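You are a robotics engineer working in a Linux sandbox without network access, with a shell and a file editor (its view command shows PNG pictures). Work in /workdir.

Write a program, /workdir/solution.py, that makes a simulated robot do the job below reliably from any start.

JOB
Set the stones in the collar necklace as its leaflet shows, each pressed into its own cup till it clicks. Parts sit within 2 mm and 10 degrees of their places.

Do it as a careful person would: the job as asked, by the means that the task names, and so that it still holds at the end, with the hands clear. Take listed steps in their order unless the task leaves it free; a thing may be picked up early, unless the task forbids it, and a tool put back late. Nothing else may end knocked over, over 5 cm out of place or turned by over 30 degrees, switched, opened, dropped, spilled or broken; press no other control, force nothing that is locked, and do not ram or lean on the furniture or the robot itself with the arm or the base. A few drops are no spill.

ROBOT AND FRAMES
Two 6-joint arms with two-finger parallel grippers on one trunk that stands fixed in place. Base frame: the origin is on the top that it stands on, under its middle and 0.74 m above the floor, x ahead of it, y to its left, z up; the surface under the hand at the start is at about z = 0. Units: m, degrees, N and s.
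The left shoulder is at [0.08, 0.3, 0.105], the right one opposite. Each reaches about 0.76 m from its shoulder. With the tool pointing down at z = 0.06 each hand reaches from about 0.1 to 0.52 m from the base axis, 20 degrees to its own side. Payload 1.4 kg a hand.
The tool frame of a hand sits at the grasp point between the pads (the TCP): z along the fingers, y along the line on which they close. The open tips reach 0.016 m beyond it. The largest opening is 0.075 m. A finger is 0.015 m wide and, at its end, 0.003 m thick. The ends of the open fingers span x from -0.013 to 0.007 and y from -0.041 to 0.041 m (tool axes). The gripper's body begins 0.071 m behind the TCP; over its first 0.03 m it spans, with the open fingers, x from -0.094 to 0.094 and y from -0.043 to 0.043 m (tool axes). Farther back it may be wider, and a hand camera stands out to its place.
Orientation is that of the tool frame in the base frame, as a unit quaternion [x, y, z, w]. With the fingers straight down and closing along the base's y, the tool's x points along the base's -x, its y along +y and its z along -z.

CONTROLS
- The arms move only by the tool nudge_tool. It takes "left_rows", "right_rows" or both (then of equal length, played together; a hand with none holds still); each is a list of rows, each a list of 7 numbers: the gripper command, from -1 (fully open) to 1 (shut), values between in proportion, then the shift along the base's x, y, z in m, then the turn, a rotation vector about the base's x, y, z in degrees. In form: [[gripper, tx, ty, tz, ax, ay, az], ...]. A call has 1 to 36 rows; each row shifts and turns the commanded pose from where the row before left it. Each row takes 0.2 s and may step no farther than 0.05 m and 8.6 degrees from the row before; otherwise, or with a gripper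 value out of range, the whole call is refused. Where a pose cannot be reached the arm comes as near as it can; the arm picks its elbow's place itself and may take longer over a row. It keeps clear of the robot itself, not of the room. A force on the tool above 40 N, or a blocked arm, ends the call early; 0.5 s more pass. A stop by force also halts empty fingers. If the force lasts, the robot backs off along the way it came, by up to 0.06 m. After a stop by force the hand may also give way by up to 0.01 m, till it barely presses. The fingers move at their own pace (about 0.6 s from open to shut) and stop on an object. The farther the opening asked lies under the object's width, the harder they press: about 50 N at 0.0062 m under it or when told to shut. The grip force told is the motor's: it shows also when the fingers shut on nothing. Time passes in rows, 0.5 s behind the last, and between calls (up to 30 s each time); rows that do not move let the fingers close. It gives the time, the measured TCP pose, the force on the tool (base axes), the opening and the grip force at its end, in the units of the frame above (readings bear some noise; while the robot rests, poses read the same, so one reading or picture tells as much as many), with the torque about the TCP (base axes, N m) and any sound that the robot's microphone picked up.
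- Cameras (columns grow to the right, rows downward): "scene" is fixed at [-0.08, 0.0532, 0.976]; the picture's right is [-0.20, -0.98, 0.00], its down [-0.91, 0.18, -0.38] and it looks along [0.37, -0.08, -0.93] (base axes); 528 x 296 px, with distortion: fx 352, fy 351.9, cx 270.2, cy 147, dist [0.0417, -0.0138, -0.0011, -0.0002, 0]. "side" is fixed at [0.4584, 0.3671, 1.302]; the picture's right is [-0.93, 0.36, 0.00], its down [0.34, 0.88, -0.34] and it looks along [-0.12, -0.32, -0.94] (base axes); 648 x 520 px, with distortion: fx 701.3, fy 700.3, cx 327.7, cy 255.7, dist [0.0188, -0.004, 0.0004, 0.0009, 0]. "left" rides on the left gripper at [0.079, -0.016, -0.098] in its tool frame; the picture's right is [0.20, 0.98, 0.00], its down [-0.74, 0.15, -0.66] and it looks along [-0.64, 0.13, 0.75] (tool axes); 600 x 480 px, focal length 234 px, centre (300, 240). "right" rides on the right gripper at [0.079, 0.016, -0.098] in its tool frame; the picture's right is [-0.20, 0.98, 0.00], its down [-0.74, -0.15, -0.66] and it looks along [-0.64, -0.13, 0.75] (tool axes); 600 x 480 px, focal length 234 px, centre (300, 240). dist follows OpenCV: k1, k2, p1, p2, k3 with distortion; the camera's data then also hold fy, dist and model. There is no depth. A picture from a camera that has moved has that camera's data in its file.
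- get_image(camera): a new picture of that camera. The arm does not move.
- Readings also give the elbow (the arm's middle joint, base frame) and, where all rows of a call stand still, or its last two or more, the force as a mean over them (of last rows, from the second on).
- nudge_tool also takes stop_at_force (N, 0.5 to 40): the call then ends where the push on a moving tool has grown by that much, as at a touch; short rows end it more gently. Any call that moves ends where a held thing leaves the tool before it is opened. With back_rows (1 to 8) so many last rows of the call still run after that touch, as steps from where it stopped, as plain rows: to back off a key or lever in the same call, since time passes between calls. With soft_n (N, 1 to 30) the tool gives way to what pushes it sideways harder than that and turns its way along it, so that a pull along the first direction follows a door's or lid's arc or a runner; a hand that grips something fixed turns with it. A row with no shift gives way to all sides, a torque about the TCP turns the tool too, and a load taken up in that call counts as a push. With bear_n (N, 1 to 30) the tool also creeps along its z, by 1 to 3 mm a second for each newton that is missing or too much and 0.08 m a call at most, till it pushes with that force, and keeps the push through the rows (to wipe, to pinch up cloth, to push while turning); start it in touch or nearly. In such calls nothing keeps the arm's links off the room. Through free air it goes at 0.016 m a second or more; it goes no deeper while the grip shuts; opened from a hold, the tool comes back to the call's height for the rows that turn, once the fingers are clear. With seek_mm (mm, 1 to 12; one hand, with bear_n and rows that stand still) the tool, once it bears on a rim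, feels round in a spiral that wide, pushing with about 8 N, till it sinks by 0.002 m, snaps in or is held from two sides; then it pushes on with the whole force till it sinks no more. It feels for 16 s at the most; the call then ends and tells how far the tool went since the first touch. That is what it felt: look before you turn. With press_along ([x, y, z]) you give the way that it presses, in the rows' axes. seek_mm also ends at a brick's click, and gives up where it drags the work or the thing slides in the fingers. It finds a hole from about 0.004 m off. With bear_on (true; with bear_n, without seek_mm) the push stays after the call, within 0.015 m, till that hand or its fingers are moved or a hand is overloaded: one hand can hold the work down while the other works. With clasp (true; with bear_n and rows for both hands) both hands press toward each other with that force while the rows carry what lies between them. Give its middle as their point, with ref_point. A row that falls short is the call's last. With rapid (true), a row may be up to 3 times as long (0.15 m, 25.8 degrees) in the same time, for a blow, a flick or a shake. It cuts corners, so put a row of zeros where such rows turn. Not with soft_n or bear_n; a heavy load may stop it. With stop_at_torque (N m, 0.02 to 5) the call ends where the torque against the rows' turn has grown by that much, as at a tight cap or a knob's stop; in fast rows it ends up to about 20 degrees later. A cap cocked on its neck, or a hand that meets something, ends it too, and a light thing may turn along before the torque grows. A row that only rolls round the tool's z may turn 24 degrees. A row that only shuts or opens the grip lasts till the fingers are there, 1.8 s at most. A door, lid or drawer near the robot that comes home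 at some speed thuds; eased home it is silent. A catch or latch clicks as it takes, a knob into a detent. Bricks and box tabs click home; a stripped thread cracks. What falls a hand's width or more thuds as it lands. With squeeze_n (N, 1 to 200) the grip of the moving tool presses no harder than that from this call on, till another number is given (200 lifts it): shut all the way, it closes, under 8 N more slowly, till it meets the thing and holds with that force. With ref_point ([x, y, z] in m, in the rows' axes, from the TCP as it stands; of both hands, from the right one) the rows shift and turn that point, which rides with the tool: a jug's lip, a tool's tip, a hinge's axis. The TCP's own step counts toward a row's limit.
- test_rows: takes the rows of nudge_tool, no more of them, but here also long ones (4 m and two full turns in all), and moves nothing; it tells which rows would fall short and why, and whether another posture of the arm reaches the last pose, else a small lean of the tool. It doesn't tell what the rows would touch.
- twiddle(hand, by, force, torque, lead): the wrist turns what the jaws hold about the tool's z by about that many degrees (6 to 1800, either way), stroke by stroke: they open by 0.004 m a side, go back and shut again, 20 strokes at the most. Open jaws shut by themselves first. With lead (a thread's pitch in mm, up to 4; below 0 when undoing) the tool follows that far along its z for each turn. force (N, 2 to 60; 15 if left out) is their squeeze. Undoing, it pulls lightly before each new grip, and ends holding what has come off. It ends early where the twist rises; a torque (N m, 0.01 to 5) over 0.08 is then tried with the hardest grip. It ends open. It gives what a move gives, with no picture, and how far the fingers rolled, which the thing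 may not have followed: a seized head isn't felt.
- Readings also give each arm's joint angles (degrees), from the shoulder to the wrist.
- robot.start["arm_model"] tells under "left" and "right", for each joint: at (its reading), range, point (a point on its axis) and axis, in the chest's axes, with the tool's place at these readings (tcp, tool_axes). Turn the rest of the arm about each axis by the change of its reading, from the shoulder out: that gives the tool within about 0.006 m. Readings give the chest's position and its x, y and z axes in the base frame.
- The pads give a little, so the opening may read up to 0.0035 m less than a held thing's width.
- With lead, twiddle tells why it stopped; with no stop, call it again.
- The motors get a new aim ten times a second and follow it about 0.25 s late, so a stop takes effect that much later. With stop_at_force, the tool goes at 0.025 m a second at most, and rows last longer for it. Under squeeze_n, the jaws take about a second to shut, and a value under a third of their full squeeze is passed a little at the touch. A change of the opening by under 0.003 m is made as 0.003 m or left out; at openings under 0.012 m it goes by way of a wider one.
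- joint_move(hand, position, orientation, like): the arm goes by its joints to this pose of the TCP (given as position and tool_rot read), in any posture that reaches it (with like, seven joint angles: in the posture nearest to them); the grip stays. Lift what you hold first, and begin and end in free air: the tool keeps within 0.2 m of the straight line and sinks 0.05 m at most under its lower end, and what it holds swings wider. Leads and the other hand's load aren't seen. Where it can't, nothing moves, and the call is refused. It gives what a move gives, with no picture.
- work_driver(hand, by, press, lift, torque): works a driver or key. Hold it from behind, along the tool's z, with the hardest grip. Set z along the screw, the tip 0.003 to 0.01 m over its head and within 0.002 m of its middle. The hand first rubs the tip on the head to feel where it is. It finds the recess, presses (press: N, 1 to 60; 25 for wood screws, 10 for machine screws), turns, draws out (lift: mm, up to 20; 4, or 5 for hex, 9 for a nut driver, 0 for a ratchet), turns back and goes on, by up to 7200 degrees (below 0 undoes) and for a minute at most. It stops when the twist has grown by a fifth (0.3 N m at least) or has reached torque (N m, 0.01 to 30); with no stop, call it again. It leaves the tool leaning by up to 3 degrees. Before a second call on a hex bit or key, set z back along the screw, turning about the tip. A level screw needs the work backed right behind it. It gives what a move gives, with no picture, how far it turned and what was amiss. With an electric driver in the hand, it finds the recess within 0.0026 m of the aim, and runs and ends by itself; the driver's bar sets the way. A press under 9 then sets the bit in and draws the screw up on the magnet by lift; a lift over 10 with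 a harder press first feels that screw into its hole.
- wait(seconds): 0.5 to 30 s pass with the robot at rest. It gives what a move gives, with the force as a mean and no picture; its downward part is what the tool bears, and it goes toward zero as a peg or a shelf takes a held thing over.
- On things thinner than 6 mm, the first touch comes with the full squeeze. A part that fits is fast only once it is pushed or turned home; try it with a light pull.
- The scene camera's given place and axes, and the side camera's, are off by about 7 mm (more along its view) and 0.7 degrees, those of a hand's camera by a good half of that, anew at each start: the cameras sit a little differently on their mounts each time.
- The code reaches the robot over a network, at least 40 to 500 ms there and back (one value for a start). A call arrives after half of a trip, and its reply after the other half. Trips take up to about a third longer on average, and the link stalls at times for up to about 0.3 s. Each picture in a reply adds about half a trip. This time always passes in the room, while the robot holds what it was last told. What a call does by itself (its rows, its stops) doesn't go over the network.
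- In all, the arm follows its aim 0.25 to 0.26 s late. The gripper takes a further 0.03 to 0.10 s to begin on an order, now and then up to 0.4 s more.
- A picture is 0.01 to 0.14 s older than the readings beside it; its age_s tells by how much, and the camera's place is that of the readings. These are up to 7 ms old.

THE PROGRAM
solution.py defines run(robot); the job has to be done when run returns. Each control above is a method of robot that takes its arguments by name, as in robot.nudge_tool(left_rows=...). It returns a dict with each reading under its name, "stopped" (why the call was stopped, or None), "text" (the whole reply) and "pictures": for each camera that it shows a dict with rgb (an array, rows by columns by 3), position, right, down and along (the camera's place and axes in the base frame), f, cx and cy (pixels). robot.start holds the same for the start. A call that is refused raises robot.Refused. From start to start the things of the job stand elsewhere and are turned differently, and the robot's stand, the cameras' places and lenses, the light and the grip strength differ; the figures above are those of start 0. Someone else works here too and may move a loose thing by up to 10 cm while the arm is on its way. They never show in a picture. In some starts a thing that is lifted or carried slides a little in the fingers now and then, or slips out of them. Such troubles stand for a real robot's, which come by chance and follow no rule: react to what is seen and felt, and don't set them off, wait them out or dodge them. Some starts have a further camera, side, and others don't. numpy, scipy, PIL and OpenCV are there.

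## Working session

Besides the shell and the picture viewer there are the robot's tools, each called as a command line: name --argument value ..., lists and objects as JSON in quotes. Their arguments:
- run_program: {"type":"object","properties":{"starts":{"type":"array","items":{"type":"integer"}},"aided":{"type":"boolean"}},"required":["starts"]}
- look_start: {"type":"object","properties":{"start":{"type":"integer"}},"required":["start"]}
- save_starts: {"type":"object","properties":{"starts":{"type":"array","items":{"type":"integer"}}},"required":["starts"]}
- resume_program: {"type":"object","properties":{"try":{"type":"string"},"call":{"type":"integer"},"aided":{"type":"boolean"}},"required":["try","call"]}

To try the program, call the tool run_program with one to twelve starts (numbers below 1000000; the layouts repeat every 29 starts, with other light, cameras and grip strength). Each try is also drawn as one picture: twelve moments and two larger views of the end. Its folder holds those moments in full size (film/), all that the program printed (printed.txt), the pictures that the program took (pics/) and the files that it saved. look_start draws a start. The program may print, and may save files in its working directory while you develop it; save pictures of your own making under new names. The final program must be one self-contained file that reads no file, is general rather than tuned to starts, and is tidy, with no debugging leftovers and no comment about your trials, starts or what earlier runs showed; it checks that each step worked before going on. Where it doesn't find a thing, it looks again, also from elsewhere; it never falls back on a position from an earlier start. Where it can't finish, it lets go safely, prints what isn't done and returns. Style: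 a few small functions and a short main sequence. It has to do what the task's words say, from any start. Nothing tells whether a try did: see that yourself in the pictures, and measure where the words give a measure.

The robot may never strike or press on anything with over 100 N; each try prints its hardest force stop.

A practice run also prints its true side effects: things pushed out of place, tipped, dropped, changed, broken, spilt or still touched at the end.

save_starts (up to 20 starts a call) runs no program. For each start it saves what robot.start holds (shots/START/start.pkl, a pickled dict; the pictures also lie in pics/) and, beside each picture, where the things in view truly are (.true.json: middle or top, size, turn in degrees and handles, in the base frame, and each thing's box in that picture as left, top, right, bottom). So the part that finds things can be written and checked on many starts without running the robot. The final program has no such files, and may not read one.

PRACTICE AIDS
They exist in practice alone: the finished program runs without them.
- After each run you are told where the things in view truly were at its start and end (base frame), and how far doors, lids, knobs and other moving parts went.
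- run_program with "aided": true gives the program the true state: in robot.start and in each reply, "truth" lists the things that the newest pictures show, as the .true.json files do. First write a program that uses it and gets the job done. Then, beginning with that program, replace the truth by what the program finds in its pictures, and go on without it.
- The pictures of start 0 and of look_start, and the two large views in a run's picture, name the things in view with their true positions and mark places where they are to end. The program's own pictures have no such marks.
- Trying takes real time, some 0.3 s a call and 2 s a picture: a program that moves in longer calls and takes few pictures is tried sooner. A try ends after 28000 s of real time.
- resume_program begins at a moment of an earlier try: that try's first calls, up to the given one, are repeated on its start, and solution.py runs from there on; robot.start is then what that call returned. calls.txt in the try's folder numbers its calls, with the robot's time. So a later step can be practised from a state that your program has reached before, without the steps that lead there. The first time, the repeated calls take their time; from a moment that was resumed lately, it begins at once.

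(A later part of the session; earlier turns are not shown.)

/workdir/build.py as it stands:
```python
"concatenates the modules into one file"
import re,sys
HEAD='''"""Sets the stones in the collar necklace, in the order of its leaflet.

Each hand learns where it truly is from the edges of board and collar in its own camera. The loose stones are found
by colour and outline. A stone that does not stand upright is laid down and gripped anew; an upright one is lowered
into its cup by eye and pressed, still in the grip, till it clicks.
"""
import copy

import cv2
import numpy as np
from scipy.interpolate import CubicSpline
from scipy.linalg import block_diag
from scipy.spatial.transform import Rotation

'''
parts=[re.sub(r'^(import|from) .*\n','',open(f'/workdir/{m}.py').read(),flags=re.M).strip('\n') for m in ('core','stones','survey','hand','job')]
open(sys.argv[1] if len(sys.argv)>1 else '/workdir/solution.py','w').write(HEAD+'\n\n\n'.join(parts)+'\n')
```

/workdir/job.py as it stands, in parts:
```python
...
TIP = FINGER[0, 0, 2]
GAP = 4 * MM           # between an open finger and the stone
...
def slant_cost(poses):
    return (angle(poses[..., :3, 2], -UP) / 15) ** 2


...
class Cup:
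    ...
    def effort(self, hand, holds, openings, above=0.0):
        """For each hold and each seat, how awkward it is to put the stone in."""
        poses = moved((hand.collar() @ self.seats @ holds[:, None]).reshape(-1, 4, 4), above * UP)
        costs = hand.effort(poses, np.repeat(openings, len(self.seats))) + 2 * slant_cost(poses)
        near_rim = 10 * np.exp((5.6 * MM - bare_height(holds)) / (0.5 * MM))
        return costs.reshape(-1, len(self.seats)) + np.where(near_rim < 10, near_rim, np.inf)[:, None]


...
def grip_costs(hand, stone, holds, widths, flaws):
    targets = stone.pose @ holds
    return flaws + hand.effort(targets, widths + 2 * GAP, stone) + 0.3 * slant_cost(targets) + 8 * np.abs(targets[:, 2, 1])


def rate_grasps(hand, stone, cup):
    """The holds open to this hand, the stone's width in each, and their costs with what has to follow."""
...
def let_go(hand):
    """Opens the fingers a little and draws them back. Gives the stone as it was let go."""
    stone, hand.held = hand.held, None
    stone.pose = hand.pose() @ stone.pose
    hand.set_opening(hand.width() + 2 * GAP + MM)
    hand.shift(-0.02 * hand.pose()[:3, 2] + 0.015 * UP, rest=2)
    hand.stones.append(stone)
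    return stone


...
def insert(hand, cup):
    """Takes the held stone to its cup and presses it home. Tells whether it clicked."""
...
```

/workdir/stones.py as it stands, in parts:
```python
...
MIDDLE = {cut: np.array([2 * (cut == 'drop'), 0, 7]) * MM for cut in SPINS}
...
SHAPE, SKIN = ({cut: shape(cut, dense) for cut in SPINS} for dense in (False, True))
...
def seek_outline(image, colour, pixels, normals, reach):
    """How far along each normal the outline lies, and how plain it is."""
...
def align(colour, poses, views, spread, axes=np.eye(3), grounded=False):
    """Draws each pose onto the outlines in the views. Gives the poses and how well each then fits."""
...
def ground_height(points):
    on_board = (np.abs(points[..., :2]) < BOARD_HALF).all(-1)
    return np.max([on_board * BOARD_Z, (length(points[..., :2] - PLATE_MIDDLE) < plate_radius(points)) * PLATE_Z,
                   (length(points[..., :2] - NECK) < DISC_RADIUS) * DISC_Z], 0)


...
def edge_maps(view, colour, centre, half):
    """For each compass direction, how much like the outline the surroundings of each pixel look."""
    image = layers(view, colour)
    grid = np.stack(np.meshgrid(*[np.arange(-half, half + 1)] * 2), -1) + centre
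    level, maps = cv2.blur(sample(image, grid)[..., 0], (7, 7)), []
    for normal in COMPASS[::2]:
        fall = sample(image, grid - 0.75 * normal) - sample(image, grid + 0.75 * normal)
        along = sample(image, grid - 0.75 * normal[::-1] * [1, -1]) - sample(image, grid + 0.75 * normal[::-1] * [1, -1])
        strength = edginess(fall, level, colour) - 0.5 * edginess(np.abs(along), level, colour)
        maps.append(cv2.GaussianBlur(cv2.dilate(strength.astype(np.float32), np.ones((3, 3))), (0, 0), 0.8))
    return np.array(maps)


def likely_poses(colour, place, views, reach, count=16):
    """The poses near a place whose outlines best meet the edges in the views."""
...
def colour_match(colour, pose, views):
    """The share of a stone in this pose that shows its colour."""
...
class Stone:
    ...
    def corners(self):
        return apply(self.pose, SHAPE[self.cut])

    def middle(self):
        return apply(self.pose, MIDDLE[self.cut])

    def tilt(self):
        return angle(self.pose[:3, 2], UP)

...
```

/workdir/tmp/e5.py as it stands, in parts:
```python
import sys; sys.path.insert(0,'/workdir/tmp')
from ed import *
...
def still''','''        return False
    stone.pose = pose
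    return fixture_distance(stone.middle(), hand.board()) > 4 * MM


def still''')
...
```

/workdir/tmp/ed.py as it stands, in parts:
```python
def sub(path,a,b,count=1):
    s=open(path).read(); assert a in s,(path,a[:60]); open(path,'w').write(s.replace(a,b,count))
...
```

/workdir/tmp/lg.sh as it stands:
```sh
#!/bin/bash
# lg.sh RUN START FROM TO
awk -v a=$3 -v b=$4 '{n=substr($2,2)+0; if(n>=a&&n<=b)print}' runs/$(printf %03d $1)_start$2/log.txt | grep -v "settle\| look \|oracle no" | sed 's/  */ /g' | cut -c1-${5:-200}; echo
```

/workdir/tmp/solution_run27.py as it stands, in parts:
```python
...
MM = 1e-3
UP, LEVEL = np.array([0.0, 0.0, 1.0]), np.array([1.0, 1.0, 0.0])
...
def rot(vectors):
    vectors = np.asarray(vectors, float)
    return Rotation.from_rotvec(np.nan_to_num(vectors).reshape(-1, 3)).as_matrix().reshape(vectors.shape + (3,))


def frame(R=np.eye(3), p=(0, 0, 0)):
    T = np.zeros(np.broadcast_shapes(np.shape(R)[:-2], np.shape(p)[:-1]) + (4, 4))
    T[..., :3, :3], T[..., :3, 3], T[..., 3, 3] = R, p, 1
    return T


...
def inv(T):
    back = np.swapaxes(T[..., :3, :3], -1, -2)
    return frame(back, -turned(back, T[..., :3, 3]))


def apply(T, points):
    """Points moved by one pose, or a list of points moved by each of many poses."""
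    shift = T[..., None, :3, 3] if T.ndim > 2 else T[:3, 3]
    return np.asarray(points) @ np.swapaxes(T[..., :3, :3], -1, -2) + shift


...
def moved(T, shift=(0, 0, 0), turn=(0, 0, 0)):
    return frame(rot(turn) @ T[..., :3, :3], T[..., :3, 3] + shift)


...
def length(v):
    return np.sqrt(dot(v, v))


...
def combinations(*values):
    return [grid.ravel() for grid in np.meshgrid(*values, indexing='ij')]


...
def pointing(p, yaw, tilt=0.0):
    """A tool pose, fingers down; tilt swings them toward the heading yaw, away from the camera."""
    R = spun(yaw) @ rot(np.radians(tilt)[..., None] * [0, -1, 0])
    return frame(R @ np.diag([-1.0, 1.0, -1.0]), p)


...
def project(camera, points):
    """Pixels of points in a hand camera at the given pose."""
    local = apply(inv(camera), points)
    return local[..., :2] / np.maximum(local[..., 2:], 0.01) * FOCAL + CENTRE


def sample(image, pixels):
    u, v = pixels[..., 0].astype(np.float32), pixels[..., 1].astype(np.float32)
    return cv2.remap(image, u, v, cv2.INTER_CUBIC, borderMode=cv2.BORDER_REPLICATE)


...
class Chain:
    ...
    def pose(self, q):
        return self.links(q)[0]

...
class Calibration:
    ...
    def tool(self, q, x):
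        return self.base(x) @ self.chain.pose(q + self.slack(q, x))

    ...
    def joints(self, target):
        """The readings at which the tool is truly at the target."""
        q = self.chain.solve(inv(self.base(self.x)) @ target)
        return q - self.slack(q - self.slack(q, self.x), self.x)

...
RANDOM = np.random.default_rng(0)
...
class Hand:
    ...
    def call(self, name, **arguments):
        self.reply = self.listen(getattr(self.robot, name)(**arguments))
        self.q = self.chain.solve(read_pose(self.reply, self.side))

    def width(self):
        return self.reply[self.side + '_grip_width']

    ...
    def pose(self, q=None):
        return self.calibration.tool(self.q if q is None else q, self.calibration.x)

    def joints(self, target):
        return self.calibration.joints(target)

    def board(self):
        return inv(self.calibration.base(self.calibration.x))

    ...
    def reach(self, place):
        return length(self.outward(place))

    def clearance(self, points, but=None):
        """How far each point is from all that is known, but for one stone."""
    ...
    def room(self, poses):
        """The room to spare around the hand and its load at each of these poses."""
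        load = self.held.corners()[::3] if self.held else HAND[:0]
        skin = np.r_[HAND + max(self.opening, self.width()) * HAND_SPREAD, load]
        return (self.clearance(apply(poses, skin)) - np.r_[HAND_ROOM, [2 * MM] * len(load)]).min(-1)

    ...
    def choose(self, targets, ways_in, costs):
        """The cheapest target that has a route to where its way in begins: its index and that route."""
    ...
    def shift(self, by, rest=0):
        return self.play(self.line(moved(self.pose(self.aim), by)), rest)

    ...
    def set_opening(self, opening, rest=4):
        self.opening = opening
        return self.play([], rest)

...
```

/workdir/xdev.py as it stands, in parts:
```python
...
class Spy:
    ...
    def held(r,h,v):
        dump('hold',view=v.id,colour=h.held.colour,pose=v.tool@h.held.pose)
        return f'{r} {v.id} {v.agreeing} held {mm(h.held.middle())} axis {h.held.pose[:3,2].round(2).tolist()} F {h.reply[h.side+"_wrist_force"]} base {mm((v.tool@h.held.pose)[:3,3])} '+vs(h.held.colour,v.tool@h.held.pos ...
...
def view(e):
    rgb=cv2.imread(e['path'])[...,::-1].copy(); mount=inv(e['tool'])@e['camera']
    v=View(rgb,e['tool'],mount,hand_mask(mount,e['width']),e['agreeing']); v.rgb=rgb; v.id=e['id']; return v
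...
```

```bash
cd /workdir && bash tmp/lg.sh 29 96 996 1040 220; echo; bash tmp/lg.sh 29 97 884 960 220; python tmp/sm.py 29 91,95,98,99,100,101 | grep -o "#[0-9]* bl [^|]*|"; python tmp/sm.py 26 74,86,94,76,75,77,78,79 | grep -o "#[0-9]* bl [^|]*"
```

```text
 2061 #996 let_go: pink [ 0.6 -178.1 22.8] tilt 20 slant 40
 2061 #996 advance: True
 2061 #996 advance ======== blue [-53. 0.] 0 from blue [-161.3 266. 10.2]
 2080 #1009 fit_stone: [(346, 34), (347, 37), (348, 28)] score 0.42 lead 0.12 match 0.90 blue [-161.1 265.4 7.5] tilt 0 yaw 17 | true[0. 1. 0.] tilt 0 yaw -72
 2080 #1009 inspect: left True
 2080 #1010 plan_grasp: reach 0.17 slant 5 lean 0 w 21.6 tip [-0.2 0. 7.4] q [ 28. -14. 140. 51. 91. 48.]
 2088 #1012 still_there: True 349 24 blue [-160.4 266.4 7.3] tilt 0 yaw 17 | true[-1. -0. 1.] tilt 0 yaw -72
 2095 #1015 shut 0.0202
 2099 #1017 pick: True width 0.0202 held [-0.5 0. 15.6]
 2099 #1017 insert cup [-53. 0. 13.4] collar [ 0.5 -0.8]
 2102 #1020 check_hold: True 351 208 held [ 0.5 0.2 15.8] axis [-0.09, -0.0, -1.0] F [-3.1, 5.4, -1.6] base [-52.2 -0.1 41.4] blue [-52.2 -0.1 48.8] tilt 0 yaw 1 | true[0. 0. 1.] tilt 0 yaw -87
 2126 #1030 touch 356 154 base [-52.1 -1.5 13.1] F [2.1, -2.2, 3.4] blue [-52.2 -1.4 20.5] tilt 1 yaw 1 | true[ 0. -1. 2.] tilt 2 yaw -87
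 2130 #1031 bear 10 [3.21, -3.81, 9.66] [0.3063, -0.0698, 0.0364]
 2133 #1032 bear 16 [1.91, -1.48, 14.72] [0.3059, -0.0702, 0.0353]
 2136 #1033 bear 23 [1.34, -0.07, 21.45] [0.3056, -0.0703, 0.0344]
 2140 #1034 bear 2 [-3.49, 5.44, 9.25] [0.3063, -0.0698, 0.0367]
 2143 #1036 insert: False
 2143 #1036 set_stone: False NOT SET
 2143 #1036 put_down 
 2143 #1037 check_hold: True 357 183 held [ 0.5 0.3 15.8] axis [-0.1, -0.0, -1.0] F [-2.4, 3.9, -2.7] base [-53. 0.4 29.2] blue [-53. 0.6 36.6] tilt 2 yaw 1 | true[ 1. -1. 1.] tilt 2 yaw -87


 1777 #884 let_go: blue [-20.4 160.5 18.5] tilt 0 slant 25
 1777 #884 advance: True
 1777 #884 advance ======== blue [-53. 0.] 0 from blue [-20.4 160.5 18.5]
 1790 #891 fit_stone: [(302, 48), (303, 55), (304, 53)] score 0.41 lead 0.16 match 0.98 blue [-20.9 160.7 18.1] tilt 0 yaw 81 | true[-0. -1. -0.] tilt 0 yaw 168
 1790 #891 inspect: left True
 1790 #891 plan_grasp: reach 0.28 slant 0 lean -0 w 21.6 tip [ 0. -0. 7.4] q [ 30. 9. 115. 52. 89. -69.]
 1794 #893 still_there: True 305 78 blue [-20.4 160.4 18.2] tilt 0 yaw 81 | true[-1. -0. -0.] tilt 0 yaw 168
 1806 #898 shut 0.0203
 1809 #900 pick: True width 0.0203 held [-0.3 0. 15.4]
 1809 #900 insert cup [-53. 0. 13.4] collar [-0.1 -0.1]
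 1813 #902 check_hold: True 308 212 held [ 0.2 0. 16.1] axis [-0.0, 0.0, -1.0] F [-4.0, 5.0, -2.5] base [-54. 2.1 39.1] blue [-53.9 2.1 46.5] tilt 0 yaw -179 | true[-0. -0. 0.] tilt 0 yaw -93
 1831 #910 touch 312 120 base [-53.4 -0.7 15.1] F [1.0, 0.2, 5.1] blue [-53.4 -0.6 22.5] tilt 1 yaw -180 | true[ 0. -1. 0.] tilt 0 yaw -93
 1834 #911 bear 10 [3.15, -2.31, 10.83] [0.3023, 0.0163, 0.0408]
 1837 #912 bear 16 [2.51, -1.37, 16.13] [0.3019, 0.0162, 0.0396]
 1840 #913 bear 23 [1.91, 0.57, 22.05] [0.3016, 0.016, 0.0382]
 1844 #914 bear 2 [-3.48, 4.88, 8.39] [0.3019, 0.0167, 0.0402]
 1847 #916 insert: False
 1847 #916 set_stone: False NOT SET
 1847 #916 put_down 
 1847 #917 check_hold: True 313 137 held [-0.1 0.2 16.4] axis [-0.01, 0.0, -1.0] F [0.0, 1.5, -3.4] base [-54.6 1.6 27.9] blue [-54.5 1.8 35.3] tilt 1 yaw -179 | true[ 0. -1. 1.] tilt 2 yaw -93
 1859 #922 let_go: blue [ -1.5 159.6 17.2] tilt 0 slant 1
 1859 #922 advance: True
 1859 #922 advance ======== blue [-53. 0.] 0 from blue [ -1.5 159.6 17.2]
 1872 #929 fit_stone: [(315, 24), (316, 63), (317, 59)] score 0.44 lead 0.15 match 0.98 blue [ -2.4 158.2 18.3] tilt 0 yaw 97 | true[ 0. -0. -0.] tilt 0 yaw -174
 1872 #929 inspect: left True
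 1872 #929 plan_grasp: reach 0.30 slant 0 lean 0 w 21.6 tip [ 0. -0. 7.4] q [ 28. 15. 108. 53. 89. -55.]
 1879 #931 still_there: True 318 113 blue [ -1.5 158.4 18.5] tilt 0 yaw 97 | true[-0. -0. -0.] tilt 0 yaw -174
 1886 #934 shut 0.0204
 1889 #936 pick: True width 0.0204 held [ 0. 0. 15.]
 1889 #936 insert cup [-53. 0. 13.4] collar [ 0.4 -0.5]
 1893 #938 check_hold: True 320 202 held [ 0.1 -0.2 15.4] axis [-0.01, 0.0, -1.0] F [-4.0, 4.3, -1.5] base [-51.6 1.7 38.3] blue [-51.5 1.8 45.7] tilt 0 yaw 179 | true[-0. 0. -1.] tilt 0 yaw -91
 1911 #946 touch 324 158 base [-52.4 -1.6 14.7] F [0.7, 0.0, 4.7] blue [-52.5 -1.5 22.1] tilt 1 yaw -179 | true[-0. -0. -0.] tilt 1 yaw -89
 1914 #947 bear 10 [2.0, -1.21, 10.28] [0.3021, 0.0158, 0.0395]
 1917 #948 HEARD snap
 1917 #948 bear 16 [2.17, -1.33, 15.98] [0.3022, 0.0158, 0.0377]
 1921 #949 bear 2 [-1.39, 1.68, 7.28] [0.3026, 0.0164, 0.0389]
 1921 #949 insert: True
 1925 #951 let_go: blue [-52.3 -2.2 19.6] tilt 2 slant 0
 1926 #952 set_stone: True SET
 1926 #952 advance: True

#819 bl t179 L put |
#850 bl t89 t89 L put |
#881 bl t0 L noins put |
#727 bl t0 L DROP noins |
#811 bl t12 t7 R z16. b23 noins put |
#550 bl t29 L put 
#583 bl t0 L z14.8 b16 SET
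#578 bl t146 t147 L put 
#614 bl t89 t89 R put 
#643 bl t0 t0 R z14.5 b16 SET
#477 bl t0 L z13.5 b16 SET
#744 bl t0 L z13.8 b16 SET
#663 bl t0 L z14.6 b16 SET
#573 bl t0 L z13.8 b23 SET
#549 bl t0 L z14.8 b16 SET
#648 bl t0 L z14.2 b16 SET
```

```bash
cd /workdir && for m in core stones survey hand job; do cp $m.py tmp/${m}_v5.py; done && cat tmp/ed.py && awk 'length>120 {print FILENAME":"FNR": "$0}' core.py stones.py survey.py hand.py job.py
```

```text
def sub(path,a,b,count=1):
    s=open(path).read(); assert a in s,(path,a[:60]); open(path,'w').write(s.replace(a,b,count))
def between(path,start,end,new):
    s=open(path).read(); i=s.index(start); j=s.index(end,i) if end else len(s); open(path,'w').write(s[:i]+new+s[j:])
stones.py:19:     rings = [(1, 0), (1, 10.2), (0.64, 13.9)] if cut == 'square' else [(1, 0), (1, 10.8), (0.85, 12.8), (0.5, 14.2), (0.2, 14.9)]
stones.py:113:             offset, strength = seek_outline(image, colour, project(view.camera, points) + x[:, None, shift], normals, reach)
stones.py:152:         along = sample(image, grid - 0.75 * normal[::-1] * [1, -1]) - sample(image, grid + 0.75 * normal[::-1] * [1, -1])
stones.py:187:     poses, scores = align(colour, likely_poses(colour, place, views, reach), views, (3 * MM, 0.25), grounded=not on_collar)
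stones.py:191:         best = frame(rot(np.cross(best[:3, 2], UP)) @ best[:3, :3], np.r_[best[:2, 3], ground_height(apply(best, MIDDLE[cut]))])
survey.py:65:                 found.append((score + 0.2 * min(hint, 1) + 0.3 * colour_match(colour, pose, near) - 0.15 * doubts, stone))
hand.py:144:             self.call('joint_move', hand=self.side, position=pose[:3, 3].tolist(), like=self.reply[self.side + '_joint angles'],
hand.py:182:             objection = self.objection([*path, *beyond]) if self.room(self.pose(np.array(path))).min() > spare else 'no room'
job.py:16: TILT_COST = [0, 20, 35, 50, 90, 105, 115, 180], [0, 3, 10, 26, 30, 36, 48, 60]      # a stone rights itself from up to 40 degrees
job.py:28:         side, turn, aside, depth = combinations([1, -1], np.arange(0, 360, 5), [-3, 0, 3], [-2.8, -2, -0.8, 0.5, 2, 4, 6])
job.py:30:         holds = frame(np.stack([np.cross(y, z), y, z], -1), centre) @ frame(p=np.c_[aside, 0 * side, depth] * MM - TIP * UP)
job.py:44:     holds = inv(stone.pose) @ pointing(tips, yaw, tilt) @ frame(rot(np.radians(lean)[:, None] * [1, 0, 0])) @ frame(p=-TIP * UP)
job.py:118:     return flaws + hand.effort(targets, widths + 2 * GAP, stone) + 0.3 * slant_cost(targets) + 8 * np.abs(targets[:, 2, 1])
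job.py:139:     """A good hold that the hand can get to, the stone's width there and the route; or None. Daring widens the choice."""
job.py:142:     k, path = hand.choose(targets, 0.03 * targets[:, :3, 2], costs + daring * np.sin(holds[:, :3, 1] @ RANDOM.normal(0, 2, 3)))
job.py:173:     poses, scores = align(held.colour, moved(view.tool @ held.pose, slides[:, None] * across), [view], spread, view.tool[:3, :3])
job.py:189:     """Sets the held stone on a free spot that is handy for the hands, as upright as it can. Tells whether it had it still."""
job.py:204:         hand.shift(-min(hand.clearance(apply(hand.pose(), hand.held.corners())).min(), hand.room(hand.pose()) + MM) * UP, rest=3)
job.py:210:     path = np.linspace(hand.aim, hand.joints(moved(hand.pose(hand.aim), -16 * MM * UP)), 15)[[*range(15), 14, 14, 14, 14]]
job.py:266: SURVEY = np.array([(0.3, 48, 0.1, 90, -25), (0.41, 40, 0.09, 90, -15), (0.4, 15, 0.09, 90, -15), (0.28, 22, 0.1, 90, -25),
job.py:267:                    (0.27, -5, 0.11, 90, -25), (0.3, 10, 0.11, -90, -25), (0.3, 40, 0.1, -90, -25), (0.25, 68, 0.1, -90, -25)])
job.py:268: OVER_COLLAR = np.array([(-0.05, 0.04, 0.1, -60, 10), (0, 0.03, 0.08, 10, 15), (-0.02, 0, 0.08, -110, 25), (-0.03, 0, 0.1, -70, 15)])
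job.py:297:             poses = OVER_COLLAR * [1, side, 1, side, 1] + again * RANDOM.uniform(-1, 1, OVER_COLLAR.shape) * [0.01, 0.01, 0, 9, 2]
job.py:321:         wanted = [stone for stone in loose if stone.colour == cup.colour or length((stone.middle() - cup.place)[:2]) < 0.04]
job.py:329:         return sorted(hands, key=lambda hand: rate_grasps(hand, stone, cup)[2].min(initial=500) + 10 * hand.reach(stone.middle()))
job.py:387:                 print(f'Not done: the {cup.colour} stone for the cup at {(cup.place[:2] / MM).round()} mm on the board.')
```

```bash
cd /workdir && cat > tmp/e6.py <<'E'
import sys; sys.path.insert(0,'/workdir/tmp')
from ed import sub
S,V,H,J='stones.py','survey.py','hand.py','job.py'
sub(S,"""    rings = [(1, 0), (1, 10.2), (0.64, 13.9)] if cut == 'square' else [(1, 0), (1, 10.8), (0.85, 12.8), (0.5, 14.2), (0.2, 14.9)]
    rings += [(0.3, 0), (0.65, 0), (1, 3.5), (1, 7)] * dense
""","""    crown = [(1, 10.2), (0.64, 13.9)] if cut == 'square' else [(1, 10.8), (0.85, 12.8), (0.5, 14.2), (0.2, 14.9)]
    rings = [(1, 0)] + crown + [(0.3, 0), (0.65, 0), (1, 3.5), (1, 7)] * dense      # share of the outline, height in mm
""")
sub(S,"""            offset, strength = seek_outline(image, colour, project(view.camera, points) + x[:, None, shift], normals, reach)
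""","""            pixels = project(view.camera, points) + x[:, None, shift]
            offset, strength = seek_outline(image, colour, pixels, normals, reach)
""")
sub(S,"""        fall = sample(image, grid - 0.75 * normal) - sample(image, grid + 0.75 * normal)
        along = sample(image, grid - 0.75 * normal[::-1] * [1, -1]) - sample(image, grid + 0.75 * normal[::-1] * [1, -1])
""","""        fall, along = (sample(image, grid - 0.75 * way) - sample(image, grid + 0.75 * way)
                       for way in (normal, normal[::-1] * [1, -1]))
""")
sub(S,"""    poses, scores = align(colour, likely_poses(colour, place, views, reach), views, (3 * MM, 0.25), grounded=not on_collar)
""","""    poses = likely_poses(colour, place, views, reach)
    poses, scores = align(colour, poses, views, (3 * MM, 0.25), grounded=not on_collar)
""")
sub(S,"""        best = frame(rot(np.cross(best[:3, 2], UP)) @ best[:3, :3], np.r_[best[:2, 3], ground_height(apply(best, MIDDLE[cut]))])
""","""        foot = np.r_[best[:2, 3], ground_height(apply(best, MIDDLE[cut]))]
        best = frame(rot(np.cross(best[:3, 2], UP)) @ best[:3, :3], foot)
""")
sub(V,"""                found.append((score + 0.2 * min(hint, 1) + 0.3 * colour_match(colour, pose, near) - 0.15 * doubts, stone))
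""","""                worth = score + 0.2 * min(hint, 1) + 0.3 * colour_match(colour, pose, near) - 0.15 * doubts
                found.append((worth, stone))
""")
sub(H,"""            self.call('joint_move', hand=self.side, position=pose[:3, 3].tolist(), like=self.reply[self.side + '_joint angles'],
                      orientation=Rotation.from_matrix(pose[:3, :3]).as_quat().tolist())
""","""            self.call('joint_move', hand=self.side, position=pose[:3, 3].tolist(),
                      orientation=Rotation.from_matrix(pose[:3, :3]).as_quat().tolist(),
                      like=self.reply[self.side + '_joint angles'])
""")
sub(H,"""            objection = self.objection([*path, *beyond]) if self.room(self.pose(np.array(path))).min() > spare else 'no room'
""","""            free = self.room(self.pose(np.array(path))).min() > spare
            objection = self.objection([*path, *beyond]) if free else 'no room'
""")
sub(J,"""TILT_COST = [0, 20, 35, 50, 90, 105, 115, 180], [0, 3, 10, 26, 30, 36, 48, 60]      # a stone rights itself from up to 40 degrees
""","""# The cost of letting a stone go at each tilt: it rights itself from up to 40 degrees.
TILT_COST = [0, 20, 35, 50, 90, 105, 115, 180], [0, 3, 10, 26, 30, 36, 48, 60]
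""")
sub(J,"""        side, turn, aside, depth = combinations([1, -1], np.arange(0, 360, 5), [-3, 0, 3], [-2.8, -2, -0.8, 0.5, 2, 4, 6])
""","""        side, turn, aside, depth = combinations([1, -1], np.arange(0, 360, 5), [-3, 0, 3],
                                                [-2.8, -2, -0.8, 0.5, 2, 4, 6])
""")
sub(J,"""        holds = frame(np.stack([np.cross(y, z), y, z], -1), centre) @ frame(p=np.c_[aside, 0 * side, depth] * MM - TIP * UP)
""","""        tips = np.c_[aside, 0 * side, depth] * MM
        holds = frame(np.stack([np.cross(y, z), y, z], -1), centre) @ frame(p=tips - TIP * UP)
""")
sub(J,"""    holds = inv(stone.pose) @ pointing(tips, yaw, tilt) @ frame(rot(np.radians(lean)[:, None] * [1, 0, 0])) @ frame(p=-TIP * UP)
""","""    leaning = frame(rot(np.radians(lean)[:, None] * [1, 0, 0]))
    holds = inv(stone.pose) @ pointing(tips, yaw, tilt) @ leaning @ frame(p=-TIP * UP)
""")
sub(J,"""    targets = stone.pose @ holds
    return flaws + hand.effort(targets, widths + 2 * GAP, stone) + 0.3 * slant_cost(targets) + 8 * np.abs(targets[:, 2, 1])
""","""    targets = stone.pose @ holds
    lean = np.abs(targets[:, 2, 1])
    return flaws + hand.effort(targets, widths + 2 * GAP, stone) + 0.3 * slant_cost(targets) + 8 * lean
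""")
sub(J,'''"""A good hold that the hand can get to, the stone's width there and the route; or None. Daring widens the choice."""''',
 '''"""A good hold that the hand can get to, the stone's width there and the route; or None. Daring varies it."""''')
sub(J,"""    k, path = hand.choose(targets, 0.03 * targets[:, :3, 2], costs + daring * np.sin(holds[:, :3, 1] @ RANDOM.normal(0, 2, 3)))
""","""    whim = daring * np.sin(holds[:, :3, 1] @ RANDOM.normal(0, 2, 3))
    k, path = hand.choose(targets, 0.03 * targets[:, :3, 2], costs + whim)
""")
sub(J,"""    poses, scores = align(held.colour, moved(view.tool @ held.pose, slides[:, None] * across), [view], spread, view.tool[:3, :3])
""","""    poses = moved(view.tool @ held.pose, slides[:, None] * across)
    poses, scores = align(held.colour, poses, [view], spread, view.tool[:3, :3])
""")
sub(J,'''"""Sets the held stone on a free spot that is handy for the hands, as upright as it can. Tells whether it had it still."""''',
 '''"""Sets the held stone on a free spot handy for the hands, as upright as it can. Tells whether it still had it."""''')
sub(J,"""        hand.shift(-min(hand.clearance(apply(hand.pose(), hand.held.corners())).min(), hand.room(hand.pose()) + MM) * UP, rest=3)
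""","""        height = hand.clearance(apply(hand.pose(), hand.held.corners())).min()
        hand.shift(-min(height, hand.room(hand.pose()) + MM) * UP, rest=3)
""")
sub(J,"""    path = np.linspace(hand.aim, hand.joints(moved(hand.pose(hand.aim), -16 * MM * UP)), 15)[[*range(15), 14, 14, 14, 14]]
""","""    below = hand.joints(moved(hand.pose(hand.aim), -16 * MM * UP))
    path = [*np.linspace(hand.aim, below, 15), *[below] * 4]
""")
sub(J,"""SURVEY = np.array([(0.3, 48, 0.1, 90, -25), (0.41, 40, 0.09, 90, -15), (0.4, 15, 0.09, 90, -15), (0.28, 22, 0.1, 90, -25),
                   (0.27, -5, 0.11, 90, -25), (0.3, 10, 0.11, -90, -25), (0.3, 40, 0.1, -90, -25), (0.25, 68, 0.1, -90, -25)])
OVER_COLLAR = np.array([(-0.05, 0.04, 0.1, -60, 10), (0, 0.03, 0.08, 10, 15), (-0.02, 0, 0.08, -110, 25), (-0.03, 0, 0.1, -70, 15)])
""","""# Where a hand looks from. Around its foot: reach, bearing, height, heading, tilt. Over the collar: place, yaw, tilt.
SURVEY = np.array([(0.3, 48, 0.1, 90, -25), (0.41, 40, 0.09, 90, -15), (0.4, 15, 0.09, 90, -15),
                   (0.28, 22, 0.1, 90, -25), (0.27, -5, 0.11, 90, -25), (0.3, 10, 0.11, -90, -25),
                   (0.3, 40, 0.1, -90, -25), (0.25, 68, 0.1, -90, -25)])
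OVER_COLLAR = np.array([(-0.05, 0.04, 0.1, -60, 10), (0, 0.03, 0.08, 10, 15),
                        (-0.02, 0, 0.08, -110, 25), (-0.03, 0, 0.1, -70, 15)])
""")
sub(J,"""            poses = OVER_COLLAR * [1, side, 1, side, 1] + again * RANDOM.uniform(-1, 1, OVER_COLLAR.shape) * [0.01, 0.01, 0, 9, 2]
""","""            scatter = again * RANDOM.uniform(-1, 1, OVER_COLLAR.shape) * [0.01, 0.01, 0, 9, 2]
            poses = OVER_COLLAR * [1, side, 1, side, 1] + scatter
""")
sub(J,"""        wanted = [stone for stone in loose if stone.colour == cup.colour or length((stone.middle() - cup.place)[:2]) < 0.04]
""","""        wanted = [stone for stone in loose
                  if stone.colour == cup.colour or length((stone.middle() - cup.place)[:2]) < 0.04]
""")
sub(J,"""        return sorted(hands, key=lambda hand: rate_grasps(hand, stone, cup)[2].min(initial=500) + 10 * hand.reach(stone.middle()))
""","""        return sorted(hands, key=lambda hand: rate_grasps(hand, stone, cup)[2].min(initial=500)
                      + 10 * hand.reach(stone.middle()))
""")
sub(J,"""print(f'Not done: the {cup.colour} stone for the cup at {(cup.place[:2] / MM).round()} mm on the board.')""",
 """print(f'Not done: the {cup.colour} stone for the cup at {(cup.place[:2] / MM).round()} mm.')""")
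sub(J,"""    hand.set_opening(hand.width() + 2 * GAP + MM)
    hand.shift(-0.02""","""    if not hand.set_opening(hand.width() + 2 * GAP + MM):
        hand.set_opening(hand.opening)
    hand.shift(-0.02""")
E
python tmp/e6.py && python build.py && awk 'length>120 {print FILENAME":"FNR": "length}' solution.py; python - <<'E'
import importlib.util,sys,numpy as np
spec=importlib.util.spec_from_file_location('sol','/workdir/solution.py'); m=importlib.util.module_from_spec(spec); spec.loader.exec_module(m)
spec=importlib.util.spec_from_file_location('old','/workdir/tmp/solution_run27.py'); o=importlib.util.module_from_spec(spec); spec.loader.exec_module(o)
print([np.allclose(m.SHAPE[c],o.SHAPE[c]) and np.allclose(m.SKIN[c],o.SKIN[c]) for c in m.SHAPE], np.allclose(m.SURVEY,o.SURVEY), np.allclose(m.OVER_COLLAR,o.OVER_COLLAR))
E
grep -n -i -E "\b(start [0-9]|run [0-9]|trial|debug|truth|layout)" solution.py; grep -n "print(" solution.py; wc -l solution.py
```

```text
[True, True, True, True] True True
1567:                print(f'Not done: the {cup.colour} stone for the cup at {(cup.place[:2] / MM).round()} mm.')
1577:        print('Stopped:', trouble)
1578 solution.py
```

```bash
cd /workdir && cp solution.py tmp/solution_run30.py && md5sum solution.py
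```

```text
300db743a6b06b4305e0bcc52b9b3c1d  solution.py
```

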